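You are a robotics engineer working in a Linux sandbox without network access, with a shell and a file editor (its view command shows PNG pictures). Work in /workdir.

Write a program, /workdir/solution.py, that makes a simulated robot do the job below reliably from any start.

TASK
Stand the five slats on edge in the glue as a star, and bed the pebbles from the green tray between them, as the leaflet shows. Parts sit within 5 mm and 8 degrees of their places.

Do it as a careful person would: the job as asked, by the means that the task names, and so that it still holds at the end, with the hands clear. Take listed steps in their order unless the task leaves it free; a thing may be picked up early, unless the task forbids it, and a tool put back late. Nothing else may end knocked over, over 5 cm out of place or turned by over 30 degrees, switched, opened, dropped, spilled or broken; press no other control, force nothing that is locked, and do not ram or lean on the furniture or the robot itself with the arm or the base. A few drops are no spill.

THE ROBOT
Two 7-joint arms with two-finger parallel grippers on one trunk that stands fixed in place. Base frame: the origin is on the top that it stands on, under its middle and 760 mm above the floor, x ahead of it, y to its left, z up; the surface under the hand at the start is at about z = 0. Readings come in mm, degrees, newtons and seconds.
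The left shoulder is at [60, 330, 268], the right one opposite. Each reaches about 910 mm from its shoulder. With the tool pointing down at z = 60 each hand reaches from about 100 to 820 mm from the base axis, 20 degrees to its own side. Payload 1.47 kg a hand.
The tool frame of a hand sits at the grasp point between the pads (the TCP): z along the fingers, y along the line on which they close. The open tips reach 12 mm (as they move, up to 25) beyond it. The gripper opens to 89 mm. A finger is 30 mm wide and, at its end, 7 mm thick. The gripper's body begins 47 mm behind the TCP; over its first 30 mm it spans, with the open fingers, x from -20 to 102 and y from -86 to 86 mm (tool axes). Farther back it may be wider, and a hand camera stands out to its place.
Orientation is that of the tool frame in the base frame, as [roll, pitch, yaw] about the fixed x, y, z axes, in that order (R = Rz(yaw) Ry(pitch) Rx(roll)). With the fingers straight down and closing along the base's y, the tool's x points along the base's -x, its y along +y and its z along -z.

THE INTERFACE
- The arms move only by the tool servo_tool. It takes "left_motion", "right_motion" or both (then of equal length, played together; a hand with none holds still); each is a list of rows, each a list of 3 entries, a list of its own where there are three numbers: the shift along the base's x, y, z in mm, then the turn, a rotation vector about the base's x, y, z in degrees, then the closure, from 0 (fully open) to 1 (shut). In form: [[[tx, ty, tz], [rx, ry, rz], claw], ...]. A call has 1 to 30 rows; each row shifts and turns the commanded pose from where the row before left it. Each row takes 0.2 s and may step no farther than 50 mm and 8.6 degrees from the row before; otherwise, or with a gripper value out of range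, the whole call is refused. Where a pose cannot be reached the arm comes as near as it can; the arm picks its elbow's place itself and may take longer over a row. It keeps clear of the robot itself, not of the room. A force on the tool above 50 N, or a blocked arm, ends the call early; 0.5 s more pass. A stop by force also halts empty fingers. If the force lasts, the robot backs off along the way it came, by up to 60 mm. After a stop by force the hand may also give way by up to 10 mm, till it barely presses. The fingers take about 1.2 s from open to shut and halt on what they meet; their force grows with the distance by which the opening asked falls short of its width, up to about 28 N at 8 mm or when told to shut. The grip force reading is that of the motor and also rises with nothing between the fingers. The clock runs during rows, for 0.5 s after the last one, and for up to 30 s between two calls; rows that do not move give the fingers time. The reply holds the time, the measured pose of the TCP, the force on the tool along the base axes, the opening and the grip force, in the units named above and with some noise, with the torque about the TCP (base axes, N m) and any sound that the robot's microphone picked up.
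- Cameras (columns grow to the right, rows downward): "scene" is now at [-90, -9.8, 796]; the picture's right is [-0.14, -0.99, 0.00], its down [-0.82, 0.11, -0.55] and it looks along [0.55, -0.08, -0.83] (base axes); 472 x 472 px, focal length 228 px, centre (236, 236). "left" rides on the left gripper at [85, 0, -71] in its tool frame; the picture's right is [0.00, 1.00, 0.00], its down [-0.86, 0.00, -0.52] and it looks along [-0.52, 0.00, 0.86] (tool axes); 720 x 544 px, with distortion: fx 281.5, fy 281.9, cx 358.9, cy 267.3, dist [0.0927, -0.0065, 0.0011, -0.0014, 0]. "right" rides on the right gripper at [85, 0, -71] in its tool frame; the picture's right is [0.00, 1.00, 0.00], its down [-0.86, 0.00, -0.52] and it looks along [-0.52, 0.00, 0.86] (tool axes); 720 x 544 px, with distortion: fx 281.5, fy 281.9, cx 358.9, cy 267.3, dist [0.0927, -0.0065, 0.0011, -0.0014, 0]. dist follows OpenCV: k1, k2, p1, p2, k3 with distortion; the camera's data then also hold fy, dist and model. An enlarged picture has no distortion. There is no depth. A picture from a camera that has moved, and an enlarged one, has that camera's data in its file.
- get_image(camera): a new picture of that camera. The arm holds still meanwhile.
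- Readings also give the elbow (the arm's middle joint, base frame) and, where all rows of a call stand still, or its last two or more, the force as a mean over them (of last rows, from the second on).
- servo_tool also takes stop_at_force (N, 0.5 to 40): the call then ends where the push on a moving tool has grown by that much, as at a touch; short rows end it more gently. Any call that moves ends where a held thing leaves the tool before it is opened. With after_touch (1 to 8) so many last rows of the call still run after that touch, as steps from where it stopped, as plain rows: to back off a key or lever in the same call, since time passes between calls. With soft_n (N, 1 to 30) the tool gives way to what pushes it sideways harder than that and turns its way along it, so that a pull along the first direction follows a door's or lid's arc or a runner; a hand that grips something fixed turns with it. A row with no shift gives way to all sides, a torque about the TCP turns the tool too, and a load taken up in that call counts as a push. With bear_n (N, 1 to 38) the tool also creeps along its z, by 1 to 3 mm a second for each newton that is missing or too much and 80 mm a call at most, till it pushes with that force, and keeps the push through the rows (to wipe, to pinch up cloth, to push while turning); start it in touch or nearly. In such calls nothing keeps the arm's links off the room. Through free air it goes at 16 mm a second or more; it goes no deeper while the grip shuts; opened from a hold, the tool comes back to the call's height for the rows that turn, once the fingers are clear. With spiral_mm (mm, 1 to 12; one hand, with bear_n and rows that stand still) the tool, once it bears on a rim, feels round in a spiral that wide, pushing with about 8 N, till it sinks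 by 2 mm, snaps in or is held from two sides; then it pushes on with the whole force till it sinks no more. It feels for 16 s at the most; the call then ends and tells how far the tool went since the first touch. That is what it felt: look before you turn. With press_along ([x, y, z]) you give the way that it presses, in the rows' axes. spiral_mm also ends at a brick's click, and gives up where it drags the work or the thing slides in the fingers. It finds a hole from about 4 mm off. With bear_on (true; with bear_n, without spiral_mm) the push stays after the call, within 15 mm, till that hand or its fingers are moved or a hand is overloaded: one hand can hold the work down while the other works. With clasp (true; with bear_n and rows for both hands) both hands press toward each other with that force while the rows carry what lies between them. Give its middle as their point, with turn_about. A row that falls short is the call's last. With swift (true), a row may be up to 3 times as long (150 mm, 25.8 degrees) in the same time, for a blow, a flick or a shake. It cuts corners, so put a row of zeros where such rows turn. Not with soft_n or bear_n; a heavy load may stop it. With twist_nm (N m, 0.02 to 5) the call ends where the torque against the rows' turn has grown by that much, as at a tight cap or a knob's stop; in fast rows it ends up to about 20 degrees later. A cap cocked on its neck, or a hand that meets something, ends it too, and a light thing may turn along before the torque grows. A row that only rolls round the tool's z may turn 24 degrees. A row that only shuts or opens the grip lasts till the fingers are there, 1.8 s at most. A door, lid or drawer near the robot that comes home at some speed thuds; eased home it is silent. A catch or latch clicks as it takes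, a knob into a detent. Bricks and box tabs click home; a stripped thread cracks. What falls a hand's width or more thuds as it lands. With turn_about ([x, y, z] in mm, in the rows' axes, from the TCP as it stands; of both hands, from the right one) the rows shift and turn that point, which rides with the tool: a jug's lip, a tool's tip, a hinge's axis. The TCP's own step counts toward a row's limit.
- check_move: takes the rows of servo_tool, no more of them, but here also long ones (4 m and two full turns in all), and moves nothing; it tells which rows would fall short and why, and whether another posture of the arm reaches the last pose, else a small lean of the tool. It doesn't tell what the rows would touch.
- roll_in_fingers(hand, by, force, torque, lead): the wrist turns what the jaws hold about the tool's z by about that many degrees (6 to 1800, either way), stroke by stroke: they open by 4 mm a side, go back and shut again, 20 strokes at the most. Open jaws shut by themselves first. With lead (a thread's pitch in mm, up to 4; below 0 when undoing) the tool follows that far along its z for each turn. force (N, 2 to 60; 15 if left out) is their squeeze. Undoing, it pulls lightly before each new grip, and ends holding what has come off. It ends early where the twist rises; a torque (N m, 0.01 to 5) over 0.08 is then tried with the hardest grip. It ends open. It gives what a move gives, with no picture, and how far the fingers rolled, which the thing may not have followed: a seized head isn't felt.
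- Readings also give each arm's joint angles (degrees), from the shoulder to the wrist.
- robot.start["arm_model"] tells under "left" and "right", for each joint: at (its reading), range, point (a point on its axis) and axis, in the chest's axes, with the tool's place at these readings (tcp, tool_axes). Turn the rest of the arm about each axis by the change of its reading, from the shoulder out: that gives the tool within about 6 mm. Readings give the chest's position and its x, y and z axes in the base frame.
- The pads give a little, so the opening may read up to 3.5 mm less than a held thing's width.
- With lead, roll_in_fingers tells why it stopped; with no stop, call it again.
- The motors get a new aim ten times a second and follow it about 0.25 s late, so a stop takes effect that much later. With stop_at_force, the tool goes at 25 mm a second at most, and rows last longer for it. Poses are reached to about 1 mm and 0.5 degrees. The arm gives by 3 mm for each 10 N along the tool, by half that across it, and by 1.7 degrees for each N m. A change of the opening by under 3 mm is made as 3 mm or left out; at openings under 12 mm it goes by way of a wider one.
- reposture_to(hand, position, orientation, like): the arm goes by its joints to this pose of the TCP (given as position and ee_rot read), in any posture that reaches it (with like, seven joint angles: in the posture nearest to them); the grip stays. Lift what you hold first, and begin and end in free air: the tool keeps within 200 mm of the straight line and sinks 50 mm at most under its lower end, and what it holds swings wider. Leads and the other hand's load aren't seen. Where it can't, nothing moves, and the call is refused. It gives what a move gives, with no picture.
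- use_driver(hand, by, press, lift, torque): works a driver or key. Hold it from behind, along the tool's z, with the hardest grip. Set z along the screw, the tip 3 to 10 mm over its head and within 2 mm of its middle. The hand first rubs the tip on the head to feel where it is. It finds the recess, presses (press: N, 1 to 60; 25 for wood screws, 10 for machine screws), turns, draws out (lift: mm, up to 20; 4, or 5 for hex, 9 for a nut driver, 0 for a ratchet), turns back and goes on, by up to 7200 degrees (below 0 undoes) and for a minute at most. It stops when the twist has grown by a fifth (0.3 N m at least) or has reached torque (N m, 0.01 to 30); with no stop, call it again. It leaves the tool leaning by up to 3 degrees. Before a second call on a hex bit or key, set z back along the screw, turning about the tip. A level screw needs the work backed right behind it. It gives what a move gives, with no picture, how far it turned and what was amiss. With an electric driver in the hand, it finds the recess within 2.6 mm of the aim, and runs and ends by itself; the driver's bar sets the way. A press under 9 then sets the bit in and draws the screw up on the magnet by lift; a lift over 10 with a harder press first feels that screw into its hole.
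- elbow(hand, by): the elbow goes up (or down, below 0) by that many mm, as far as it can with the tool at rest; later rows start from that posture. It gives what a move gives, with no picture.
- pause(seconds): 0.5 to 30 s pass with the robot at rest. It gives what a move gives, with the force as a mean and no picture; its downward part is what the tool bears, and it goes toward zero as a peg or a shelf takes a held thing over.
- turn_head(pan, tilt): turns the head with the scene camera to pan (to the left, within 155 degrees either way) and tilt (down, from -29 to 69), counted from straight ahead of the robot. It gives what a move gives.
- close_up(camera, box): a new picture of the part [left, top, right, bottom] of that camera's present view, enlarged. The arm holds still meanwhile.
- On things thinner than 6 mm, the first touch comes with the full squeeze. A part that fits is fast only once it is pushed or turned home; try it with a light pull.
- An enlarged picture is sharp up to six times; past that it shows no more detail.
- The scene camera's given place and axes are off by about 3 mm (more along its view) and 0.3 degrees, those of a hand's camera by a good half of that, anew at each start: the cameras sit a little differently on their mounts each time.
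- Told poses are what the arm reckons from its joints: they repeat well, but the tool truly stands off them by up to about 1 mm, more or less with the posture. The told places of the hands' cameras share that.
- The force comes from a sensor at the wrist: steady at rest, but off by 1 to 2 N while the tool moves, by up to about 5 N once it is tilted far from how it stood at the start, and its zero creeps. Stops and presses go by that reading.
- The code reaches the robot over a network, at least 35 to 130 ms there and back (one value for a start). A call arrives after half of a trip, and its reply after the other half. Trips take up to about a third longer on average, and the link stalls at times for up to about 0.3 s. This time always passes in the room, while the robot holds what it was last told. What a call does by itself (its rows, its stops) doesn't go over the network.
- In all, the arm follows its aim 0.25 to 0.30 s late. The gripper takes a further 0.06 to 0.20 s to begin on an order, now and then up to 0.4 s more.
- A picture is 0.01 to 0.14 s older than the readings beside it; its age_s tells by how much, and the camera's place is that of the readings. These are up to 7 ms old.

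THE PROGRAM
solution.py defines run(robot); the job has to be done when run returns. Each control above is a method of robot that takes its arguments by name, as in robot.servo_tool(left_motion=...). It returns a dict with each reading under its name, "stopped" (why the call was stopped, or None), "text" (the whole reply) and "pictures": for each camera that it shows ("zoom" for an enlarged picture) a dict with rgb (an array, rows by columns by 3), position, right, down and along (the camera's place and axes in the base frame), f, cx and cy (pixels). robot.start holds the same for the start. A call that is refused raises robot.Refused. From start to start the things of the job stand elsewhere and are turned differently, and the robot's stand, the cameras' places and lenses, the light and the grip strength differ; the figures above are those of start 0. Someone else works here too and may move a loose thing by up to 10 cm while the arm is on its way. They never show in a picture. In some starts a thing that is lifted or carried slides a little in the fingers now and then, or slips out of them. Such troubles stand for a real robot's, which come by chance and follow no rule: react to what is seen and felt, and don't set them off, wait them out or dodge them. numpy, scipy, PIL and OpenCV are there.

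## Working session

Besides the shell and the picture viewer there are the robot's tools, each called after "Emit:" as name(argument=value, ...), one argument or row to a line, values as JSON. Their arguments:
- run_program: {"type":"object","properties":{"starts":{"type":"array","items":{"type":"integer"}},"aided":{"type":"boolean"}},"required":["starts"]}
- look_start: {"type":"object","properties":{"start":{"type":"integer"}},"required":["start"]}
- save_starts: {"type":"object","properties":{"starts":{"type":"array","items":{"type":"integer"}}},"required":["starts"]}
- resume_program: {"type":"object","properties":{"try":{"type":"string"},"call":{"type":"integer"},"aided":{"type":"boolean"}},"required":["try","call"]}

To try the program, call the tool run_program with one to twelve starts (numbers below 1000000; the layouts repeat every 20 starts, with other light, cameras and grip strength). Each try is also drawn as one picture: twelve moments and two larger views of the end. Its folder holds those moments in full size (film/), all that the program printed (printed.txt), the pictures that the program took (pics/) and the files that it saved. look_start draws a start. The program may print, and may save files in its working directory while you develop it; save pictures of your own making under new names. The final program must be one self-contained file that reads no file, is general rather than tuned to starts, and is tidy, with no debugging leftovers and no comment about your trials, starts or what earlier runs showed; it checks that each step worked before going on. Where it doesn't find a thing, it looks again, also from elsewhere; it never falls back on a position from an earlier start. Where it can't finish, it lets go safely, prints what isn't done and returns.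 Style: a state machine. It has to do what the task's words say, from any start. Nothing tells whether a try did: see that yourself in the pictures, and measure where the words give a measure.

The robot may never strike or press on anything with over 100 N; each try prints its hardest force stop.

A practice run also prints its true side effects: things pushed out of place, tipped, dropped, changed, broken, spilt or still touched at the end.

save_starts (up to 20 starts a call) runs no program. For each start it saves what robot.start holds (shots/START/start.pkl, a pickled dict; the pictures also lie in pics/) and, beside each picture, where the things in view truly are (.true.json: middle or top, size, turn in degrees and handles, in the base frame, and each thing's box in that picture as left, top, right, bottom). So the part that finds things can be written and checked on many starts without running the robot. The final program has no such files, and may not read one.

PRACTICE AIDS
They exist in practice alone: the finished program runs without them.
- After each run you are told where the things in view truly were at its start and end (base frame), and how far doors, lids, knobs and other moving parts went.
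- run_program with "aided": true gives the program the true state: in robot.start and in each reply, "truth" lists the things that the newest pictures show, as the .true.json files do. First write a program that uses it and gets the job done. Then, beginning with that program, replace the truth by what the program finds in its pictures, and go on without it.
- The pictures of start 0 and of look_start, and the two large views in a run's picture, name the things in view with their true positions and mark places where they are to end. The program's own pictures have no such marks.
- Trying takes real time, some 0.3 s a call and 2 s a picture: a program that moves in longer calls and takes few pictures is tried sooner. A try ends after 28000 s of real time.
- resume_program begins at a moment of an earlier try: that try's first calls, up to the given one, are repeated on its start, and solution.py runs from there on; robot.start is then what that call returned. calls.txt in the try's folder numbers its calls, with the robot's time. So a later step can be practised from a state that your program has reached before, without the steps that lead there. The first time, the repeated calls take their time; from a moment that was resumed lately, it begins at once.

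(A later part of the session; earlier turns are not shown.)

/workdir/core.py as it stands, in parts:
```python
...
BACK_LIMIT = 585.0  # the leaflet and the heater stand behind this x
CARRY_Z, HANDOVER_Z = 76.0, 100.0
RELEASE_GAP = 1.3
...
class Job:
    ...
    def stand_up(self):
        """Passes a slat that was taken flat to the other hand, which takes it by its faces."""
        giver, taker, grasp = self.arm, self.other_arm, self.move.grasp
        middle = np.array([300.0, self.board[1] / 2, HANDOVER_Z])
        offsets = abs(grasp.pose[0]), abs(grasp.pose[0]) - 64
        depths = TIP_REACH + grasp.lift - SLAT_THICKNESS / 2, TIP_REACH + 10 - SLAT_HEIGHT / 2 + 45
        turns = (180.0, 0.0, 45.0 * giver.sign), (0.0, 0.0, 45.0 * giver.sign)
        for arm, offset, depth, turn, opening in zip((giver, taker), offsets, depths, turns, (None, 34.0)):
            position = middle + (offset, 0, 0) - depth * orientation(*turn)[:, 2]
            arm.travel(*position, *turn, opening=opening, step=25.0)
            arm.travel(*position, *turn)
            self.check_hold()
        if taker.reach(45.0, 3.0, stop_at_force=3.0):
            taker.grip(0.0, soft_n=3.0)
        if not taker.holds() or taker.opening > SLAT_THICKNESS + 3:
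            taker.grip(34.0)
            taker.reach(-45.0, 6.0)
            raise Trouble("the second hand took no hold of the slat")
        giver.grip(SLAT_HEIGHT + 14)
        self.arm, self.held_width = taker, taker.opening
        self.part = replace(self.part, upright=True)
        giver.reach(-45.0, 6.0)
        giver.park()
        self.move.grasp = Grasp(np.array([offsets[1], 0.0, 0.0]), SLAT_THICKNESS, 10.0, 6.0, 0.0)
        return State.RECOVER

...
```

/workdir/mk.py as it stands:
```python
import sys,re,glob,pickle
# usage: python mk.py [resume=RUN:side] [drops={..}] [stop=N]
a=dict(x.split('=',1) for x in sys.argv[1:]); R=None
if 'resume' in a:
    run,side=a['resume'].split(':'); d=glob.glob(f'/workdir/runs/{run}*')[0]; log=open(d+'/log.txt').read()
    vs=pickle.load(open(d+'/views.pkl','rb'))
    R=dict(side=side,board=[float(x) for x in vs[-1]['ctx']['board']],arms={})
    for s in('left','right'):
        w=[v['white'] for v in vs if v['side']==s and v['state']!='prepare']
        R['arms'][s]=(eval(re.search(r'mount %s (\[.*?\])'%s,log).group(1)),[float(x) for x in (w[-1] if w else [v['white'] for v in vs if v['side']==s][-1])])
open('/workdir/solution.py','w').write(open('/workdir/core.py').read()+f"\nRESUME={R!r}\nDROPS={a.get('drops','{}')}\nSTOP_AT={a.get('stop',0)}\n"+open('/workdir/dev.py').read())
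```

```bash
cd /workdir && head -48 runs/016_start3/log.txt | cut -c1-210; ls runs/016_start3/film
```

```text
6 t145 p3 review (5.5) board [357.5, -46.49, 1.54] white [217.0, 207.0, 203.0] n 2
12 t162 p5 find (4.8) slat [324.8, 53.4, 168.7] 0.0 False of 2 [truth d [-0.8, 0.6] z 4.0 dyaw 11 tilt 90]
12 t162 p5 plan (0.1) slat grasp [32.0, 0.0, 180.0] w 21.3 2.0 6.0 cost 0.0 to ASIDE shift [324.8, 53.4, 168.7] room 10.7
      sink to 41.3 False z 41.8 off [0.3, -0.2, -0.3] F [-0.1, 0.1, 0.1] op 33.5
      sink to 27.3 False z 27.0 off [-0.3, 0.0, 0.2] F [-0.2, 0.1, 0.0] op 33.5
20 t180 p6 pick (0.1) [293.6, 60.1, 76.7, -11.1, 0.0, 0.2] op 21.2 j [159.0, 15.0, -107.0, 150.0, 24.0, 37.0, -160.0] el [20.0, 261.0, 555.0] [325.1, 53.6, 168.7]
31 t211 p6 stand_up (0.1) [268.2, -40.6, 117.1, 360.1, -0.1, 45.0] op 8.0 j [102.0, -42.0, -79.0, 174.0, -19.0, -3.0, -142.0] el [150.0, -503.0, 493.0] 
31 t211 p6 recover (0.0) [268.2, -40.6, 117.1, 360.1, -0.1, 45.0] op 8.0 j [102.0, -42.0, -79.0, 174.0, -19.0, -3.0, -142.0] el [150.0, -503.0, 493.0] 
34 t222 p6 carry (0.0) [230.8, -81.3, 76.0, 91.7, 0.2, -0.2] op 8.0 j [100.0, -22.0, -49.0, 161.0, -29.0, 38.0, 165.0] el [114.0, -402.0, 552.0] 
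      sink to 38.3 False z 37.5 off [-0.0, -0.1, 0.2] F [0.0, -0.4, 0.0] op 8.0
      sink to 32.3 True z 36.1 off [0.2, 0.4, -0.4] F [-0.1, -0.8, 1.1] op 8.0
39 t233 p6 set_down (0.0) [230.4, -82.5, 75.7, 91.2, 0.1, -0.2] op 12.0 j [100.0, -23.0, -49.0, 161.0, -29.0, 38.0, 165.0] el [113.0, -403.0, 552.0] 
42 t238 p7 review (1.4) board [357.6, -45.91, 1.63] white [242.0, 231.0, 223.0] n 2
52 t256 p10 find (2.5) slat [229.8, -49.9, 91.0] 0.0 True of 0 [truth d [0.2, 0.9] z 11.0 dyaw -0 tilt 180]
52 t256 p10 plan (0.1) slat grasp [0.0, 0.0, 0.0] w 8.0 10.0 6.0 cost 1.3 to [-50.1, 37.6, -38.0] shift [-1.8, 1.1] room 27.4
      sink to 49.3 False z 49.6 off [0.3, -0.1, 0.0] F [-0.1, 0.0, -0.1] op 20.0
      sink to 35.3 False z 35.9 off [0.6, -0.2, 0.0] F [-0.1, -0.1, 0.1] op 20.0
60 t271 p11 pick (0.1) [230.2, -49.8, 75.2, 91.2, -0.1, 0.2] op 8.0 j [146.0, 31.0, -80.0, 136.0, 44.0, 48.0, -55.0] el [-43.0, 197.0, 514.0] [230.1, -49.5, 91.2]
      register [-0.07, 0.11, -0.01]
63 t275 p12 carry (0.1) [304.5, -9.3, 75.7, 143.7, 0.1, -0.1] op 8.0 j [136.0, 40.0, -83.0, 135.0, 53.0, 54.0, -20.0] el [-43.0, 157.0, 488.0] 
      sink to 46.6 False z 47.0 off [0.6, 0.1, 0.1] F [-0.1, 0.0, -0.3] op 8.0
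      sink to 40.6 True z 43.8 off [-0.8, -0.1, 0.1] F [0.1, -0.2, 0.4] op 8.0
68 t284 p12 set_down (0.0) [304.0, -9.4, 75.7, 143.2, 0.1, -0.1] op 12.0 j [136.0, 40.0, -83.0, 135.0, 52.0, 53.0, -20.0] el [-42.0, 158.0, 489.0] 
71 t289 p13 review (2.1) board [357.8, -46.75, 1.45] white [217.0, 207.0, 203.0] n 3
       slat [-50.1, 37.6, -38.0] err [-2.5, 1.0, 0.2] 2.7 up True ex True [truth d [-0.3, 0.5] z 19.0 dyaw 0 tilt 180]
76 t299 p15 find (3.3) slat [353.1, 214.6, 25.6] 8.0 True of 1 [truth d [-0.1, 0.4] z 19.0 dyaw 0 tilt 0]
76 t299 p15 plan (0.2) slat grasp [0.0, 0.0, 180.0] w 8.0 10.0 6.0 cost 1.3 to [50.1, -37.6, -38.0] shift [1.8, -1.1] room 28.9
      sink to 57.3 False z 56.7 off [-0.5, -0.2, 0.1] F [0.0, -0.2, 0.1] op 20.0
      sink to 43.3 False z 43.0 off [0.1, -0.1, 0.1] F [-0.1, -0.1, 0.1] op 20.0
84 t312 p16 pick (0.1) [353.4, 215.3, 76.3, 205.7, -0.3, 0.2] op 8.0 j [41.0, -14.0, -22.0, 159.0, -9.0, 34.0, 53.0] el [55.0, 360.0, 564.0] [353.0, 214.9, 25.7]
      register [-0.47, 0.92, 0.29]
87 t317 p17 carry (0.1) [411.5, -84.5, 76.6, 143.4, -0.1, 0.1] op 8.0 j [56.0, 25.0, -7.0, 110.0, 4.0, 45.0, 10.0] el [161.0, 191.0, 511.0] 
      sink to 46.6 False z 46.2 off [0.1, 0.3, -0.0] F [0.0, -0.1, 0.0] op 8.0
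      sink to 40.6 True z 43.4 off [-0.2, 0.2, -0.0] F [0.0, -0.2, 0.6] op 8.0
92 t326 p17 set_down (0.0) [410.1, -84.3, 76.0, 143.3, 0.2, -0.2] op 12.0 j [56.0, 25.0, -7.0, 111.0, 4.0, 44.0, 11.0] el [160.0, 192.0, 512.0] 
94 t329 p18 review (1.8) board [357.51, -46.75, 1.45] white [217.0, 207.0, 203.0] n 4
       slat [50.1, -37.6, -38.0] err [2.0, -1.3, -0.1] 2.4 up True ex True [truth d [-0.6, 0.3] z 19.0 dyaw -0 tilt 0]
99 t339 p20 find (3.0) slat [335.7, 250.8, 25.7] 8.0 True of 0 [truth d [0.3, 0.2] z 19.0 dyaw 0 tilt 0]
99 t339 p20 plan (0.1) slat grasp [0.0, 0.0, 0.0] w 8.0 10.0 6.0 cost 1.3 to [-50.1, -37.6, 38.0] shift [-1.8, -1.1] room 27.5
      sink to 57.3 False z 56.9 off [1.0, 0.3, 0.3] F [0.0, -0.2, -0.1] op 20.0
      sink to 43.3 False z 43.5 off [-0.2, -0.0, -0.2] F [-0.1, -0.1, 0.2] op 20.0
107 t355 p21 pick (0.1) [334.4, 250.6, 76.4, 25.6, 0.0, 0.1] op 8.0 j [90.0, -74.0, -77.0, 158.0, -72.0, 80.0, -86.0] el [109.0, 609.0, 359.0] [335.4, 250.7, 25.8]
      register [-1.41, 1.46, 0.62]
110 t360 p22 carry (0.0) [307.0, -86.7, 76.4, 39.4, 0.0, 0.1] op 8.0 j [169.0, -62.0, -96.0, 119.0, -68.0, 72.0, -38.0] el [327.0, 330.0, 400.0] 
      sink to 46.6 False z 46.1 off [-0.6, 0.1, -0.0] F [-0.1, -0.1, -0.2] op 8.0
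      sink to 40.6 True z 44.1 off [0.6, -0.1, -0.0] F [0.1, 0.2, 1.0] op 8.0
115 t370 p22 set_down (0.0) [306.9, -86.9, 75.8, 39.4, 0.1, 0.0] op 12.0 j [169.0, -62.0, -96.0, 119.0, -67.0, 72.0, -38.0] el [326.0, 330.0, 401.0] 
118 t377 p23 review (1.5) board [357.9, -46.48, 1.47] white [217.0, 207.0, 203.0] n 5
00_0s.png
01_18s.png
02_44s.png
03_63s.png
04_88s.png
05_107s.png
06_145s.png
07_180s.png
08_219s.png
09_261s.png
10_326s.png
11_377s.png
```

View /workdir/runs/016_start3/film.png

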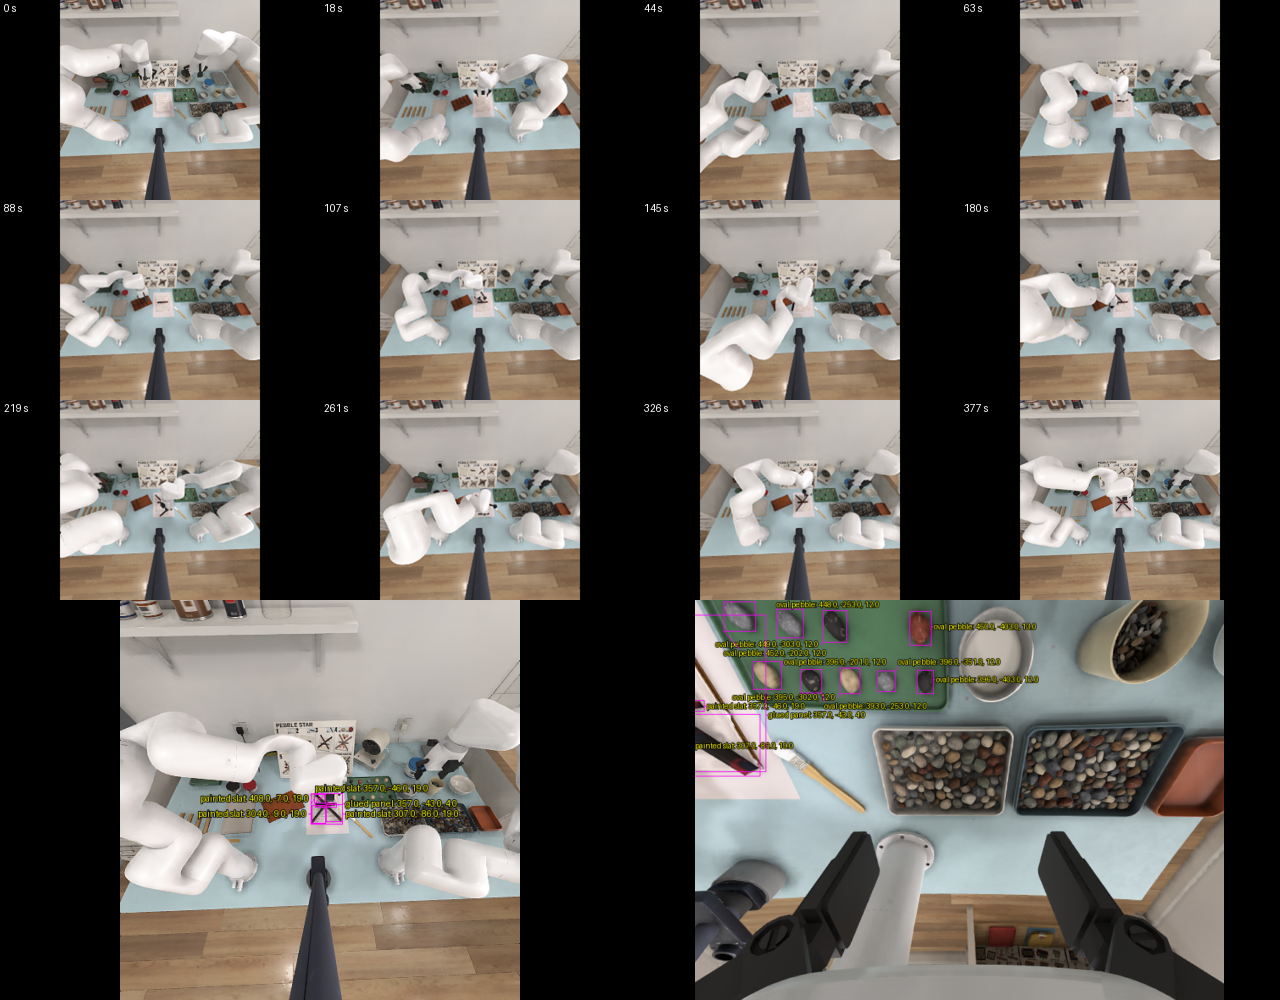

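```bash
cd /workdir && sed -i 's/middle = np.array(\[300.0, self.board\[1\] \/ 2, HANDOVER_Z\])/middle = np.array(HANDOVER)/; s/CARRY_Z, HANDOVER_Z = 76.0, 100.0/CARRY_Z = 76.0\nHANDOVER = (350.0, 0.0, 100.0)  # where the hands meet/' core.py && python mk.py
```

```text
(no output)
```

Emit:
run_program(
  starts=[0,1,2,3,4,6,9,10],
  aided=true,
)

```text
start 0: the program ran to its end; ended at 1341 s after 739 calls; force stops 0; side effects: none; picture: runs/017_start0/film.png
truly, at the start (base frame, mm): painted slat middle [364.0, 277.0, 19.0], turned -97.0 degrees; painted slat middle [360.0, 237.0, 19.0], turned -97.0 degrees; painted slat middle [355.0, 197.0, 19.0], turned -97.0 degrees; painted slat middle [339.0, 176.0, 19.0], turned 82.0 degrees; painted slat middle [346.0, 118.0, 19.0], turned -97.0 degrees; oval pebble middle [504.0, -254.0, 13.0], turned -5.0 degrees; oval pebble middle [450.0, -403.0, 13.0], turned 4.0 degrees; oval pebble middle [509.0, -402.0, 12.0], turned -11.0 degrees; oval pebble middle [395.0, -302.0, 12.0], turned -10.0 degrees; oval pebble middle [509.0, -349.0, 12.0], turned -10.0 degrees; oval pebble middle [396.0, -201.0, 12.0], turned 4.0 degrees; oval pebble middle [508.0, -202.0, 12.0], turned -23.0 degrees; oval pebble middle [393.0, -253.0, 12.0], turned -20.0 degrees; oval pebble middle [396.0, -403.0, 12.0], turned -15.0 degrees; oval pebble middle [449.0, -303.0, 12.0], turned 12.0 degrees; oval pebble middle [448.0, -253.0, 12.0], turned 16.0 degrees
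truly, at the end (base frame, mm): painted slat middle [310.0, -85.0, 19.0], turned 130.0 degrees; painted slat middle [412.0, -82.0, 19.0], turned -127.0 degrees; painted slat middle [307.0, -8.0, 19.0], turned -126.0 degrees; painted slat middle [411.0, -5.0, 19.0], turned -50.0 degrees; painted slat middle [360.0, -45.0, 19.0], turned -178.0 degrees; oval pebble middle [315.0, -48.0, 17.0], turned 2.0 degrees; oval pebble middle [403.0, -44.0, 17.0], turned 2.0 degrees; oval pebble middle [284.0, -68.0, 17.0], turned -108.0 degrees; oval pebble middle [283.0, -27.0, 17.0], turned -69.0 degrees; oval pebble middle [437.0, -62.0, 17.0], turned -69.0 degrees; oval pebble middle [434.0, -24.0, 17.0], turned -108.0 degrees; oval pebble middle [339.0, -90.0, 16.0], turned -103.0 degrees; oval pebble middle [380.0, -89.0, 16.0], turned -73.0 degrees; oval pebble middle [315.0, -110.0, 16.0], turned -144.0 degrees; oval pebble middle [406.0, -106.0, 16.0], turned -33.0 degrees; speckled round pebble middle [313.0, -443.0, 10.0], turned -109.0 degrees
truly, parts that move: blower dial turns from 0 (shut) to 100 (open) degrees: 0 at the start, 0 to 0 on the way, 0 at the end
PICK: the slat part does not show where it was
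PICK: the tan part does not show where it was
The star is complete.

start 1: the program ran to its end; ended at 1270 s after 677 calls; force stops 0; side effects: none; picture: runs/017_start1/film.png
truly, at the start (base frame, mm): painted slat middle [376.0, 253.0, 19.0], turned -90.0 degrees; painted slat middle [376.0, 213.0, 19.0], turned -90.0 degrees; painted slat middle [376.0, 173.0, 19.0], turned -90.0 degrees; painted slat middle [376.0, 133.0, 19.0], turned -90.0 degrees; painted slat middle [377.0, 93.0, 19.0], turned -90.0 degrees; oval pebble middle [504.0, -254.0, 13.0], turned -5.0 degrees; oval pebble middle [450.0, -403.0, 13.0], turned 4.0 degrees; oval pebble middle [509.0, -402.0, 12.0], turned -11.0 degrees; oval pebble middle [395.0, -302.0, 12.0], turned -10.0 degrees; oval pebble middle [509.0, -350.0, 12.0], turned -10.0 degrees; oval pebble middle [396.0, -201.0, 12.0], turned 4.0 degrees; oval pebble middle [507.0, -202.0, 12.0], turned -23.0 degrees; oval pebble middle [393.0, -253.0, 12.0], turned -20.0 degrees; oval pebble middle [396.0, -403.0, 12.0], turned -15.0 degrees; oval pebble middle [449.0, -303.0, 12.0], turned 12.0 degrees; oval pebble middle [448.0, -253.0, 12.0], turned 16.0 degrees
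truly, at the end (base frame, mm): painted slat middle [307.0, -86.0, 19.0], turned -51.0 degrees; painted slat middle [410.0, -81.0, 19.0], turned -126.0 degrees; painted slat middle [305.0, -7.0, 19.0], turned -127.0 degrees; painted slat middle [358.0, -44.0, 19.0], turned 3.0 degrees; painted slat middle [410.0, -4.0, 19.0], turned -51.0 degrees; oval pebble middle [401.0, -44.0, 17.0], turned 1.0 degrees; oval pebble middle [315.0, -48.0, 17.0], turned 2.0 degrees; oval pebble middle [283.0, -67.0, 17.0], turned -109.0 degrees; oval pebble middle [283.0, -26.0, 17.0], turned -70.0 degrees; oval pebble middle [437.0, -62.0, 17.0], turned -68.0 degrees; oval pebble middle [381.0, -88.0, 16.0], turned -73.0 degrees; oval pebble middle [380.0, -1.0, 16.0], turned -103.0 degrees; oval pebble middle [338.0, -90.0, 16.0], turned -103.0 degrees; oval pebble middle [314.0, -109.0, 16.0], turned -143.0 degrees; oval pebble middle [403.0, 16.0, 16.0], turned -141.0 degrees; oval pebble middle [405.0, -106.0, 16.0], turned -33.0 degrees
truly, parts that move: blower dial turns from 0 (shut) to 100 (open) degrees: 0 at the start, 0 to 0 on the way, 0 at the end; blower fan turns from 0 (shut) to 360 (open) degrees: -0 at the start, -0 to -0 on the way, -0 at the end
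The star is complete.

start 2: the program ran to its end; ended at 1238 s after 635 calls; force stops 0; side effects: none; picture: runs/017_start2/film.png
truly, at the start (base frame, mm): painted slat middle [308.0, 251.0, 19.0], turned -58.0 degrees; painted slat middle [329.0, 217.0, 19.0], turned -58.0 degrees; painted slat middle [350.0, 183.0, 19.0], turned -58.0 degrees; painted slat middle [371.0, 149.0, 19.0], turned -58.0 degrees; painted slat middle [392.0, 115.0, 19.0], turned -58.0 degrees; oval pebble middle [504.0, -254.0, 13.0], turned -5.0 degrees; oval pebble middle [450.0, -403.0, 13.0], turned 4.0 degrees; oval pebble middle [509.0, -402.0, 12.0], turned -11.0 degrees; oval pebble middle [395.0, -302.0, 12.0], turned -10.0 degrees; oval pebble middle [509.0, -350.0, 12.0], turned -10.0 degrees; oval pebble middle [396.0, -201.0, 12.0], turned 4.0 degrees; oval pebble middle [507.0, -202.0, 12.0], turned -23.0 degrees; oval pebble middle [393.0, -253.0, 12.0], turned -20.0 degrees; oval pebble middle [396.0, -403.0, 12.0], turned -15.0 degrees; oval pebble middle [449.0, -303.0, 12.0], turned 12.0 degrees; oval pebble middle [448.0, -253.0, 12.0], turned 16.0 degrees
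truly, at the end (base frame, mm): painted slat middle [412.0, -82.0, 19.0], turned -127.0 degrees; painted slat middle [306.0, -8.0, 19.0], turned -126.0 degrees; painted slat middle [410.0, -5.0, 19.0], turned -51.0 degrees; painted slat middle [359.0, -44.0, 19.0], turned 1.0 degrees; painted slat middle [308.0, -85.0, 19.0], turned -51.0 degrees; oval pebble middle [316.0, -46.0, 17.0], turned 2.0 degrees; oval pebble middle [284.0, -25.0, 17.0], turned -68.0 degrees; oval pebble middle [283.0, -66.0, 17.0], turned -104.0 degrees; oval pebble middle [436.0, -22.0, 17.0], turned -108.0 degrees; oval pebble middle [381.0, 1.0, 16.0], turned -103.0 degrees; oval pebble middle [381.0, -85.0, 16.0], turned -73.0 degrees; oval pebble middle [338.0, -88.0, 16.0], turned -103.0 degrees; oval pebble middle [315.0, -106.0, 16.0], turned -142.0 degrees; oval pebble middle [403.0, 19.0, 16.0], turned -141.0 degrees; oval pebble middle [406.0, -103.0, 16.0], turned -33.0 degrees; speckled round pebble middle [313.0, -443.0, 10.0], turned -109.0 degrees
PICK: the tan part does not show where it was
The star is complete.

start 3: the program ran to its end; ended at 385 s after 211 calls; force stops 0; side effects: none; picture: runs/017_start3/film.png
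truly, at the start (base frame, mm): painted slat middle [336.0, 251.0, 19.0], turned -64.0 degrees; painted slat middle [353.0, 215.0, 19.0], turned -64.0 degrees; painted slat middle [370.0, 179.0, 19.0], turned -64.0 degrees; painted slat middle [388.0, 143.0, 19.0], turned -64.0 degrees; painted slat middle [405.0, 107.0, 19.0], turned -64.0 degrees; oval pebble middle [504.0, -254.0, 13.0], turned -5.0 degrees; oval pebble middle [450.0, -403.0, 13.0], turned 4.0 degrees; oval pebble middle [509.0, -402.0, 12.0], turned -11.0 degrees; oval pebble middle [395.0, -302.0, 12.0], turned -10.0 degrees; oval pebble middle [509.0, -350.0, 12.0], turned -10.0 degrees; oval pebble middle [396.0, -201.0, 12.0], turned 4.0 degrees; oval pebble middle [507.0, -202.0, 12.0], turned -23.0 degrees; oval pebble middle [393.0, -253.0, 12.0], turned -20.0 degrees; oval pebble middle [396.0, -403.0, 12.0], turned -15.0 degrees; oval pebble middle [449.0, -303.0, 12.0], turned 12.0 degrees; oval pebble middle [448.0, -253.0, 12.0], turned 16.0 degrees
truly, at the end (base frame, mm): painted slat middle [335.0, 251.0, 19.0], turned -64.0 degrees; painted slat middle [304.0, -9.0, 19.0], turned -126.0 degrees; painted slat middle [410.0, -5.0, 19.0], turned -51.0 degrees; painted slat middle [357.0, -45.0, 19.0], turned 2.0 degrees; painted slat middle [405.0, 107.0, 19.0], turned -64.0 degrees; oval pebble middle [450.0, -403.0, 13.0], turned 4.0 degrees; oval pebble middle [395.0, -302.0, 12.0], turned -10.0 degrees; oval pebble middle [396.0, -201.0, 12.0], turned 4.0 degrees; oval pebble middle [393.0, -253.0, 12.0], turned -20.0 degrees; oval pebble middle [396.0, -403.0, 12.0], turned -15.0 degrees; oval pebble middle [449.0, -303.0, 12.0], turned 12.0 degrees; oval pebble middle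 [448.0, -253.0, 12.0], turned 16.0 degrees; oval pebble middle [452.0, -202.0, 12.0], turned 19.0 degrees; oval pebble middle [396.0, -351.0, 12.0], turned -5.0 degrees; speckled round pebble middle [313.0, -443.0, 10.0], turned -109.0 degrees; large speckled angular pebble middle [312.0, -470.0, 9.0], turned 99.0 degrees
FIND: the left arm did not get there: None
FIND: the left arm did not get there: None
FIND: the left arm did not get there: None
FIND: the left arm did not get there: None
FIND: the left arm did not get there: None
FIND: the left arm did not get there: None
FIND: the left arm did not get there: None
FIND: the left arm did not get there: None
FIND: the left arm did not get there: None
FIND: the left arm did not get there: None
FIND: the left arm did not get there: None
Not done: the slat part at [50.0, -38.0] on the board.
Not done: the slat part at [-50.0, -38.0] on the board.
Not done: the red part at [43.0, 0.0] on the board.
Not done: the red part at [-43.0, 0.0] on the board.
Not done: the tan part at [75.0, 20.0] on the board.
Not done: the tan part at [-75.0, 20.0] on the board.
Not done: the tan part at [75.0, -20.0] on the board.
Not done: the tan part at [-75.0, -20.0] on the board.
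Not done: the black part at [20.0, 43.0] on the board.
Not done: the black part at [-20.0, 43.0] on the board.
Not done: the black part at [20.0, -43.0] on the board.
Not done: the black part at [-20.0, -43.0] on the board.
Not done: the grey part at [46.0, 61.0] on the board.
Not done: the grey part at [-46.0, 61.0] on the board.
Not done: the grey part at [46.0, -61.0] on the board.
Not done: the grey part at [-46.0, -61.0] on the board.

start 4: the program ran to its end; ended at 1239 s after 658 calls; force stops 0; side effects: none; picture: runs/017_start4/film.png
truly, at the start (base frame, mm): painted slat middle [312.0, 267.0, 19.0], turned -83.0 degrees; painted slat middle [317.0, 227.0, 19.0], turned -83.0 degrees; painted slat middle [322.0, 187.0, 19.0], turned -83.0 degrees; painted slat middle [326.0, 147.0, 19.0], turned -83.0 degrees; painted slat middle [331.0, 108.0, 19.0], turned -83.0 degrees; oval pebble middle [504.0, -254.0, 13.0], turned -5.0 degrees; oval pebble middle [450.0, -403.0, 13.0], turned 4.0 degrees; oval pebble middle [509.0, -402.0, 12.0], turned -11.0 degrees; oval pebble middle [395.0, -302.0, 12.0], turned -10.0 degrees; oval pebble middle [509.0, -350.0, 12.0], turned -10.0 degrees; oval pebble middle [396.0, -201.0, 12.0], turned 4.0 degrees; oval pebble middle [507.0, -202.0, 12.0], turned -23.0 degrees; oval pebble middle [393.0, -253.0, 12.0], turned -20.0 degrees; oval pebble middle [396.0, -403.0, 12.0], turned -15.0 degrees; oval pebble middle [449.0, -303.0, 12.0], turned 12.0 degrees; oval pebble middle [448.0, -253.0, 12.0], turned 16.0 degrees
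truly, at the end (base frame, mm): painted slat middle [307.0, -86.0, 19.0], turned -50.0 degrees; painted slat middle [411.0, -82.0, 19.0], turned -126.0 degrees; painted slat middle [304.0, -8.0, 19.0], turned -126.0 degrees; painted slat middle [409.0, -6.0, 19.0], turned -50.0 degrees; painted slat middle [358.0, -46.0, 19.0], turned 2.0 degrees; oval pebble middle [316.0, -49.0, 17.0], turned 3.0 degrees; oval pebble middle [283.0, -27.0, 17.0], turned -69.0 degrees; oval pebble middle [283.0, -69.0, 17.0], turned -109.0 degrees; oval pebble middle [435.0, -24.0, 17.0], turned -109.0 degrees; oval pebble middle [338.0, -91.0, 16.0], turned -103.0 degrees; oval pebble middle [381.0, -88.0, 16.0], turned -75.0 degrees; oval pebble middle [315.0, -109.0, 16.0], turned -144.0 degrees; oval pebble middle [402.0, 16.0, 16.0], turned -140.0 degrees; oval pebble middle [405.0, -106.0, 16.0], turned -33.0 degrees; speckled round pebble middle [313.0, -443.0, 10.0], turned -109.0 degrees; large speckled angular pebble middle [312.0, -470.0, 9.0], turned 99.0 degrees
PICK: the tan part does not show where it was
PICK: the tan part does not show where it was
The star is complete.

start 6: the program ran to its end; ended at 408 s after 238 calls; force stops 0; side effects: none; picture: runs/017_start6/film.png
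truly, at the start (base frame, mm): painted slat middle [319.0, 367.0, 19.0], turned -82.0 degrees; painted slat middle [325.0, 327.0, 19.0], turned -82.0 degrees; painted slat middle [331.0, 287.0, 19.0], turned -82.0 degrees; painted slat middle [337.0, 248.0, 19.0], turned -82.0 degrees; painted slat middle [342.0, 208.0, 19.0], turned -82.0 degrees; oval pebble middle [504.0, -154.0, 13.0], turned -5.0 degrees; oval pebble middle [450.0, -303.0, 13.0], turned 4.0 degrees; oval pebble middle [509.0, -302.0, 12.0], turned -11.0 degrees; oval pebble middle [395.0, -202.0, 12.0], turned -10.0 degrees; oval pebble middle [495.0, -253.0, 12.0], turned 163.0 degrees; oval pebble middle [396.0, -101.0, 12.0], turned 4.0 degrees; oval pebble middle [507.0, -102.0, 12.0], turned -23.0 degrees; oval pebble middle [393.0, -153.0, 12.0], turned -20.0 degrees; oval pebble middle [396.0, -303.0, 12.0], turned -15.0 degrees; oval pebble middle [449.0, -203.0, 12.0], turned 12.0 degrees; oval pebble middle [448.0, -153.0, 12.0], turned 16.0 degrees
truly, at the end (base frame, mm): painted slat middle [319.0, 367.0, 19.0], turned -82.0 degrees; painted slat middle [411.0, 18.0, 19.0], turned -126.0 degrees; painted slat middle [304.0, 92.0, 19.0], turned -126.0 degrees; painted slat middle [408.0, 94.0, 19.0], turned -50.0 degrees; painted slat middle [358.0, 55.0, 19.0], turned 2.0 degrees; oval pebble middle [450.0, -303.0, 13.0], turned 4.0 degrees; oval pebble middle [395.0, -202.0, 12.0], turned -10.0 degrees; oval pebble middle [396.0, -101.0, 12.0], turned 4.0 degrees; oval pebble middle [393.0, -153.0, 12.0], turned -20.0 degrees; oval pebble middle [396.0, -303.0, 12.0], turned -15.0 degrees; oval pebble middle [449.0, -203.0, 12.0], turned 12.0 degrees; oval pebble middle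 [448.0, -153.0, 12.0], turned 16.0 degrees; oval pebble middle [452.0, -102.0, 12.0], turned 19.0 degrees; oval pebble middle [396.0, -251.0, 12.0], turned -5.0 degrees; gravel cup middle [430.0, -530.0, 43.0], turned -90.0 degrees; speckled round pebble middle [319.0, -491.0, 9.0], turned 159.0 degrees
FIND: the left arm did not get there: None
FIND: the left arm did not get there: None
FIND: the left arm did not get there: None
FIND: the left arm did not get there: None
FIND: the left arm did not get there: None
FIND: the left arm did not get there: None
FIND: the left arm did not get there: None
FIND: the left arm did not get there: None
FIND: the left arm did not get there: None
FIND: the left arm did not get there: None
FIND: the left arm did not get there: None
Not done: the slat part at [-50.0, -38.0] on the board.
Not done: the red part at [43.0, 0.0] on the board.
Not done: the red part at [-43.0, 0.0] on the board.
Not done: the tan part at [75.0, 20.0] on the board.
Not done: the tan part at [-75.0, 20.0] on the board.
Not done: the tan part at [75.0, -20.0] on the board.
Not done: the tan part at [-75.0, -20.0] on the board.
Not done: the black part at [20.0, 43.0] on the board.
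Not done: the black part at [-20.0, 43.0] on the board.
Not done: the black part at [20.0, -43.0] on the board.
Not done: the black part at [-20.0, -43.0] on the board.
Not done: the grey part at [46.0, 61.0] on the board.
Not done: the grey part at [-46.0, 61.0] on the board.
Not done: the grey part at [46.0, -61.0] on the board.
Not done: the grey part at [-46.0, -61.0] on the board.

start 9: the program ran to its end; ended at 1312 s after 690 calls; force stops 0; side effects: none; picture: runs/017_start9/film.png
truly, at the start (base frame, mm): painted slat middle [334.0, 210.0, 19.0], turned -83.0 degrees; painted slat middle [339.0, 171.0, 19.0], turned -83.0 degrees; painted slat middle [344.0, 131.0, 19.0], turned -83.0 degrees; painted slat middle [349.0, 91.0, 19.0], turned -83.0 degrees; painted slat middle [354.0, 51.0, 19.0], turned -83.0 degrees; oval pebble middle [502.0, -294.0, 13.0], turned -5.0 degrees; oval pebble middle [449.0, -444.0, 13.0], turned 5.0 degrees; oval pebble middle [508.0, -443.0, 12.0], turned -10.0 degrees; oval pebble middle [394.0, -343.0, 12.0], turned -10.0 degrees; oval pebble middle [508.0, -390.0, 12.0], turned -10.0 degrees; oval pebble middle [394.0, -242.0, 12.0], turned 5.0 degrees; oval pebble middle [506.0, -242.0, 12.0], turned -23.0 degrees; oval pebble middle [392.0, -294.0, 12.0], turned -20.0 degrees; oval pebble middle [396.0, -444.0, 12.0], turned -14.0 degrees; oval pebble middle [447.0, -343.0, 12.0], turned 12.0 degrees; oval pebble middle [447.0, -294.0, 12.0], turned 17.0 degrees
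truly, at the end (base frame, mm): painted slat middle [311.0, -133.0, 19.0], turned -49.0 degrees; painted slat middle [415.0, -129.0, 19.0], turned -125.0 degrees; painted slat middle [307.0, -56.0, 19.0], turned -125.0 degrees; painted slat middle [411.0, -50.0, 19.0], turned -49.0 degrees; painted slat middle [361.0, -92.0, 19.0], turned 3.0 degrees; oval pebble middle [405.0, -89.0, 17.0], turned 3.0 degrees; oval pebble middle [318.0, -95.0, 17.0], turned 3.0 degrees; oval pebble middle [285.0, -115.0, 17.0], turned -105.0 degrees; oval pebble middle [284.0, -74.0, 17.0], turned -68.0 degrees; oval pebble middle [437.0, -107.0, 17.0], turned -68.0 degrees; oval pebble middle [437.0, -67.0, 17.0], turned -107.0 degrees; oval pebble middle [380.0, -47.0, 16.0], turned -102.0 degrees; oval pebble middle [384.0, -134.0, 16.0], turned -74.0 degrees; oval pebble middle [340.0, -135.0, 16.0], turned -102.0 degrees; oval pebble middle [311.0, -33.0, 16.0], turned -33.0 degrees; oval pebble middle [408.0, -150.0, 16.0], turned -32.0 degrees
PICK: the tan part does not show where it was
SET_DOWN: the black part came to rest 16 mm above the glue
SET_DOWN: the black part came to rest 15 mm above the glue
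The star is complete.

start 10: the program ran to its end; ended at 1433 s after 763 calls; force stops 0; side effects: none; picture: runs/017_start10/film.png
truly, at the start (base frame, mm): painted slat middle [356.0, 261.0, 19.0], turned -81.0 degrees; painted slat middle [362.0, 222.0, 19.0], turned -81.0 degrees; painted slat middle [369.0, 183.0, 19.0], turned -81.0 degrees; painted slat middle [375.0, 143.0, 19.0], turned -81.0 degrees; painted slat middle [382.0, 104.0, 19.0], turned -81.0 degrees; oval pebble middle [504.0, -254.0, 13.0], turned -5.0 degrees; oval pebble middle [450.0, -403.0, 13.0], turned 4.0 degrees; oval pebble middle [509.0, -402.0, 12.0], turned -11.0 degrees; oval pebble middle [395.0, -302.0, 12.0], turned -10.0 degrees; oval pebble middle [509.0, -350.0, 12.0], turned -10.0 degrees; oval pebble middle [396.0, -201.0, 12.0], turned 4.0 degrees; oval pebble middle [507.0, -202.0, 12.0], turned -23.0 degrees; oval pebble middle [393.0, -253.0, 12.0], turned -20.0 degrees; oval pebble middle [396.0, -403.0, 12.0], turned -15.0 degrees; oval pebble middle [449.0, -303.0, 12.0], turned 12.0 degrees; oval pebble middle [448.0, -253.0, 12.0], turned 16.0 degrees
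truly, at the end (base frame, mm): painted slat middle [414.0, -79.0, 19.0], turned -126.0 degrees; painted slat middle [308.0, -5.0, 19.0], turned -126.0 degrees; painted slat middle [412.0, -2.0, 19.0], turned -50.0 degrees; painted slat middle [361.0, -44.0, 19.0], turned 2.0 degrees; painted slat middle [311.0, -84.0, 19.0], turned -50.0 degrees; oval pebble middle [405.0, -40.0, 17.0], turned 2.0 degrees; oval pebble middle [318.0, -45.0, 17.0], turned 3.0 degrees; oval pebble middle [288.0, -64.0, 17.0], turned -108.0 degrees; oval pebble middle [285.0, -26.0, 17.0], turned -69.0 degrees; oval pebble middle [438.0, -19.0, 17.0], turned -105.0 degrees; oval pebble middle [341.0, 2.0, 16.0], turned -73.0 degrees; oval pebble middle [342.0, -86.0, 16.0], turned -102.0 degrees; oval pebble middle [386.0, -84.0, 16.0], turned -74.0 degrees; oval pebble middle [318.0, -106.0, 16.0], turned -142.0 degrees; oval pebble middle [405.0, 20.0, 16.0], turned -140.0 degrees; oval pebble middle [412.0, -103.0, 16.0], turned -33.0 degrees
truly, parts that move: blower dial turns from 0 (shut) to 100 (open) degrees: 0 at the start, 0 to 0 on the way, 0 at the end
FIND: no slat part is to be found
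FIND: no slat part is to be found
PICK: the tan part does not show where it was
SET_DOWN: the tan part came to rest 8 mm above the glue
SET_DOWN: the tan part came to rest 16 mm above the glue
SET_DOWN: the tan part came to rest 17 mm above the glue
PICK: the black part does not show where it was
Not done: the slat part at [-50.0, -38.0] on the board.
```

```bash
cd /workdir; for s in 3 6; do grep -B3 -A2 -m1 "did not get" runs/017_start$s/log.txt | cut -c1-230; done; grep -h "TEXT" runs/017_*/log.txt | sed 's/[0-9]\+/N/g' | sort | uniq -c | sort -rn | head; echo; grep -v "sink\|register" runs/017_start10/log.txt | grep -B14 -A3 -m1 "no slat part" | cut -c1-200; grep -v "sink\|register" runs/017_start0/log.txt | grep -B4 -A6 -m1 "does not show" | cut -c1-200
```

```text
   TEXT left hand out of reach, approached as far as the arm can: row 2 (row 2: the arm would meet the robot's body; short by 18.0 mm and 0.0 degrees)
   TEXT left hand out of reach, approached as far as the arm can: row 2 (row 2: the arm would meet the robot's body; short by 17.0 mm and 0.0 degrees)
102 t186 p26 find (3.1)
!! FIND: the left arm did not get there: None
102 t186 p26 recover (0.0) [280.3, 250.1, 161.3, 179.6, 19.6, -0.4] op 88.8 j [163.0, 94.0, -130.0, 176.0, 54.0, 78.0, -15.0] el [-211.0, 207.0, 279.0] 
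   TEXT left hand out of reach, approached as far as the arm can: row 11 (row 11: the arm would meet the robot's body; short by 10.0 mm and 0.0 degrees)
   TEXT left hand out of reach, approached as far as the arm can: row 2 (row 2: the arm would meet the robot's body; short by 23.0 mm and 0.0 degrees)
   TEXT left hand out of reach, approached as far as the arm can: row 2 (row 2: the arm would meet the robot's body; short by 23.0 mm and 0.0 degrees)
127 t220 p31 find (2.5)
!! FIND: the left arm did not get there: None
127 t220 p31 recover (0.0) [264.3, 367.7, 167.2, 180.0, 20.1, 0.1] op 88.7 j [136.0, 96.0, -151.0, 181.0, 43.0, 81.0, -45.0] el [-137.0, 107.0, 282.0] 
   TEXT left hand out of reach, approached as far as the arm can: row 12 (row 12: the arm would meet the robot's body; short by 9.0 mm and 0.0 degrees)
     84    TEXT left hand out of reach, approached as far as the arm can: row N (row N: the arm would meet the robot's body; short by N.N mm and N.N degrees)
      2    TEXT left hand out of reach, approached as far as the arm can: row N (row N: joint N, N at its end (N is at the shoulder); short by N.N mm and N.N degrees)

      pebble red ([315.4, -46.5, 2.7], True, (0.99, 0.99, 0.046, 0.06, 0.98, [0.99, 0.71])) [truth d [-0.4, -1.5] z 17.0 dyaw 0 tilt 0]
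219 t390 p53 review (1.8) board [359.37, -45.14, 2.07] white [198.0, 190.0, 189.0] n 7
       red [-42.6, 0.0, 0.0] err [-0.9, 0.2, 0.7] 0.9 up True ex True [truth d [-0.9, -1.4] z 17.0 dyaw 0 tilt 0]
      pebble tan ([398.0, -200.3, 5.0], True, (0.94, 0.91, 0.039, 0.08, 0.98, [0.94, 0.75])) [truth d [-2.0, -0.7] z 12.0 dyaw -1 tilt 0]
224 t399 p55 find (2.4) tan [398.0, -200.3, 5.0] 4.0 True of 11 [truth d [-2.0, -0.7] z 12.0 dyaw -1 tilt 0]
224 t399 p55 plan (0.5) tan grasp [0.2, 7.0, 85.0] w 28.9 4.5 4.0 cost 1.5 to [75.2, 19.8, -110.0] shift [1.1, -0.0] room 1.6
      pebble tan ([397.5, -201.3, 5.8], True, (0.84, 0.62, 0.123, 0.02, 1.0, [0.73, 0.67])) [truth d [-1.5, 0.3] z 12.0 dyaw -2 tilt 0]
232 t413 p56 pick (0.2) [398.0, -193.4, 76.2, 89.7, 0.2, -0.4] op 28.0 j [18.0, -4.0, 5.0, 150.0, 0.0, 34.0, 112.0] el [89.0, -316.0, 564.0] [398.0, -200.3, 5.0]
236 t422 p57 carry (0.1) [441.2, -25.1, 76.3, 337.3, 0.1, 0.1] op 27.7 j [15.0, 18.0, 24.0, 124.0, -11.0, 41.0, -111.0] el [184.0, -274.0, 533.0] 
241 t432 p57 set_down (0.0) [441.0, -25.2, 75.7, 336.8, -0.5, -0.2] op 31.1 j [16.0, 18.0, 24.0, 124.0, -12.0, 41.0, -110.0] el [184.0, -273.0, 533.0] 
      pebble tan ([435.2, -22.7, -105.8], True, (0.86, 0.79, 0.035, 0.03, 0.99, [0.87, 0.65])) [truth d [-0.2, -0.3] z 17.0 dyaw 1 tilt 0]
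246 t443 p59 review (2.9) board [359.47, -45.29, 2.0] white [198.0, 190.0, 189.0] n 7
       tan [75.2, 19.8, -110.0] err [1.7, 0.2, 2.2] 1.7 up True ex True [truth d [-0.6, -0.4] z 17.0 dyaw 1 tilt 0]
266 t485 p67 find (11.4)
!! FIND: no slat part is to be found
266 t485 p67 recover (0.0) [212.5, 254.0, 221.5, 179.8, 20.0, -0.1] op 88.5 j [41.0, -94.0, 4.0, 174.0, -9.0, 85.0, 41.0] el [-165.0, 522.0, 299.0] 
269 t489 p68 review (2.7) board [358.98, -45.86, 1.8] white [211.0, 198.0, 198.0] n 7
       tan [75.2, 19.8, -110.0] err [1.6, 0.5, 2.2] 1.7 up True ex True [truth d [-0.1, 0.1] z 17.0 dyaw 1 tilt 0]
       slat [50.1, 37.6, 38.0] err [4.7, 2.5, 0.2] 5.3 up True ex True [truth d [-1.1, -0.9] z 19.0 dyaw -0 tilt 0]
242 t423 p56 find (0.0) slat [413.1, -3.1, 40.0] 8.3 True of 13 [truth d [-1.1, -0.9] z 19.0 dyaw -0 tilt 0]
242 t423 p56 plan (0.2) slat grasp [0.0, 0.0, 0.0] w 8.0 10.0 6.0 cost 1.3 to [50.1, 37.6, 38.0] shift [1.8, 1.1] room 26.7
244 t430 p57 pick (0.1) [412.3, -3.3, 76.4, 40.2, 0.1, -0.3] op 20.0 j [20.0, 17.0, 24.0, 124.0, -10.0, 40.0, -89.0] el [176.0, 265.0, 534.0] [413.1, -3.1, 40.0]
!! PICK: the slat part does not show where it was
244 t430 p57 recover (0.0) [412.3, -3.3, 76.4, 40.2, 0.1, -0.3] op 20.0 j [20.0, 17.0, 24.0, 124.0, -10.0, 40.0, -89.0] el [176.0, 265.0, 534.0] 
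246 t436 p58 review (1.4) board [359.38, -45.22, 1.87] white [201.0, 188.0, 189.0] n 6
       STRAY slat [54.7, 40.2, 38.2] True True 0.79 [truth d [-0.7, -0.7] z 19.0 dyaw -0 tilt 0]
       slat [50.1, 37.6, 38.0] err [4.6, 2.6, 0.2] 5.3 up True ex True [truth d [-0.7, -0.7] z 19.0 dyaw -0 tilt 0]
246 t436 p58 find (0.0) slat [412.7, -3.3, 40.1] 8.3 True of 13 [truth d [-0.7, -0.7] z 19.0 dyaw -0 tilt 0]
246 t436 p58 plan (0.2) slat grasp [0.0, 0.0, 0.0] w 8.0 10.0 6.0 cost 1.3 to [50.1, 37.6, 38.0] shift [1.8, 1.1] room 26.8
```

```bash
cd /workdir && for s in 9 10; do grep -v "register\|carry (\|  pebble" runs/017_start$s/log.txt | grep -B8 "came to rest" | grep "plan\|sink.*True\|rest" | cut -c1-200; done; grep -h "pebble tan" runs/017_*/log.txt | awk -F'[(),]' '$8<0.45' | cut -c1-160 | head -12; grep -H "STRAY" runs/017_*/log.txt | cut -c1-160
```

```text
482 t918 p115 plan (1.3) black grasp [14.3, -4.7, 340.0] w 21.3 4.5 4.0 cost 11.0 to [-20.3, -42.6, -104.5] shift [1.5, -2.7] room -0.9
      sink to 41.1 True z 54.0 off [-0.2, -0.1, 0.4] F [-0.3, -0.1, -0.5] op 20.5
!! SET_DOWN: the black part came to rest 16 mm above the glue
510 t977 p120 plan (1.0) black grasp [16.6, -3.8, 345.0] w 20.7 4.5 4.0 cost 7.9 to [-20.3, -42.6, -104.5] shift [-0.1, -2.2] room 0.5
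      sink to 41.1 True z 52.9 off [0.2, 0.1, -0.1] F [-0.5, -0.1, -0.2] op 20.0
!! SET_DOWN: the black part came to rest 15 mm above the glue
375 t699 p99 plan (0.7) tan grasp [0.0, 0.2, 350.0] w 23.5 4.5 4.0 cost 0.4 to [-75.2, -19.8, -110.0] shift [0.0, 0.0] room 5.4
      sink to 41.1 True z 46.4 off [0.6, -0.6, -0.2] F [-0.1, 0.3, 0.5] op 22.7
!! SET_DOWN: the tan part came to rest 8 mm above the glue
403 t757 p104 plan (0.7) tan grasp [6.9, -1.0, 350.0] w 23.5 4.5 4.0 cost 0.6 to [-75.2, -19.8, -110.0] shift [-0.0, -0.0] room 12.4
      sink to 41.1 True z 54.0 off [0.7, -0.0, 0.2] F [0.1, 0.2, -0.2] op 22.7
!! SET_DOWN: the tan part came to rest 16 mm above the glue
430 t815 p109 plan (1.1) tan grasp [3.9, 0.9, 200.0] w 25.1 4.5 4.0 cost 0.9 to [-75.2, -19.8, -110.0] shift [0.0, 0.0] room 2.0
      sink to 41.1 True z 54.9 off [0.8, 1.0, -0.2] F [-0.2, 0.1, 1.1] op 24.4
!! SET_DOWN: the tan part came to rest 17 mm above the glue
      pebble tan ([394.4, -303.4, 135.3], False, (0.68, 0.16, 0.163, 0.21, 0.94, [0.54, 0.58])) [truth d [0.6, 1.4] z 12.0 dyaw -145 tilt 0]
      pebble tan ([394.5, -303.7, 141.6], False, (0.65, 0.16, 0.079, 0.19, 0.94, [0.54, 0.58])) [truth d [0.5, 1.7] z 12.0 dyaw -152 tilt 0]
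      pebble tan ([508.0, -404.6, 140.6], False, (0.62, 0.23, 0.102, 0.19, 0.96, [0.49, 0.53])) [truth d [1.0, 2.6] z 12.0 dyaw -152 tilt 0]
      pebble tan ([458.5, -363.7, 143.2], False, (0.64, 0.23, 0.1, 0.14, 0.8, [0.5, 0.59])) [truth d [0.5, 1.7] z 12.0 dyaw -153 tilt 0]
      pebble tan ([394.2, -303.1, 135.2], False, (0.75, 0.34, 0.169, 0.21, 1.0, [0.59, 0.63])) [truth d [0.8, 1.1] z 12.0 dyaw -145 tilt 0]
      pebble tan ([508.0, -403.8, 140.5], False, (0.73, 0.41, 0.108, 0.18, 0.99, [0.59, 0.63])) [truth d [1.0, 1.8] z 12.0 dyaw -151 tilt 0]
      pebble tan ([461.7, -362.1, 142.8], False, (0.73, 0.35, 0.126, 0.12, 0.95, [0.61, 0.67])) [truth d [0.3, 1.1] z 12.0 dyaw -154 tilt 0]
      pebble tan ([395.5, -302.8, 136.3], False, (0.68, 0.17, 0.172, 0.23, 1.0, [0.54, 0.57])) [truth d [-0.5, 0.8] z 12.0 dyaw -146 tilt 0]
      pebble tan ([396.0, -303.3, 141.7], False, (0.64, 0.19, 0.119, 0.19, 1.0, [0.54, 0.55])) [truth d [-1.0, 1.3] z 12.0 dyaw -152 tilt 0]
      pebble tan ([509.5, -404.1, 142.2], False, (0.63, 0.21, 0.096, 0.12, 0.99, [0.46, 0.55])) [truth d [-0.5, 2.1] z 12.0 dyaw -153 tilt 0]
      pebble tan ([463.1, -361.5, 5.4], True, (0.7, 0.32, 0.153, 0.01, 1.0, [0.63, 0.56])) [truth d [-1.1, 0.5] z 12.0 dyaw -18 tilt 0]
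      pebble tan ([464.5, -364.5, 142.4], False, (0.65, 0.22, 0.104, 0.07, 0.99, [0.53, 0.59])) [truth d [-1.5, 1.5] z 12.0 dyaw -154 tilt 0]
runs/017_start0/log.txt:       STRAY slat [54.9, 41.2, 38.2] True True 0.82 [truth d [-0.8, -1.1] z 19.0 dyaw 0 tilt 0]
runs/017_start0/log.txt:       STRAY slat [53.9, 40.1, 37.9] True True 0.81 [truth d [-0.9, -0.7] z 19.0 dyaw -1 tilt 0]
runs/017_start0/log.txt:       STRAY slat [54.5, 40.2, 38.3] True True 0.81 [truth d [-1.2, -0.8] z 19.0 dyaw -0 tilt 0]
runs/017_start0/log.txt:       STRAY slat [54.1, 40.1, 37.9] True True 0.77 [truth d [-0.2, 0.6] z 19.0 dyaw 0 tilt 0]
runs/017_start0/log.txt:       STRAY slat [54.8, 40.1, 38.2] True True 0.79 [truth d [-1.1, -0.9] z 19.0 dyaw -0 tilt 0]
runs/017_start0/log.txt:       STRAY slat [54.7, 40.2, 38.2] True True 0.79 [truth d [-0.7, -0.7] z 19.0 dyaw -0 tilt 0]
runs/017_start0/log.txt:       STRAY slat [54.9, 40.9, 38.5] True True 0.80 [truth d [-1.0, -1.5] z 19.0 dyaw -0 tilt 0]
runs/017_start1/log.txt:       STRAY slat [53.1, 40.4, 38.4] True True 0.85 [truth d [0.2, -1.0] z 19.0 dyaw 0 tilt 0]
runs/017_start1/log.txt:       STRAY slat [-52.5, 40.3, -38.1] True True 0.79 [truth d [-0.1, -0.8] z 19.0 dyaw -0 tilt 0]
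runs/017_start1/log.txt:       STRAY slat [52.9, 39.8, 37.9] True True 0.82 [truth d [0.2, -0.1] z 19.0 dyaw -0 tilt 0]
runs/017_start4/log.txt:       STRAY tan [-76.4, -20.0, -105.0] True True 0.80 [truth d [0.3, 0.8] z 17.0 dyaw -1 tilt 0]
runs/017_start4/log.txt:       STRAY tan [-76.5, -20.2, -105.0] True True 0.80 [truth d [0.4, 0.9] z 17.0 dyaw -1 tilt 0]
```

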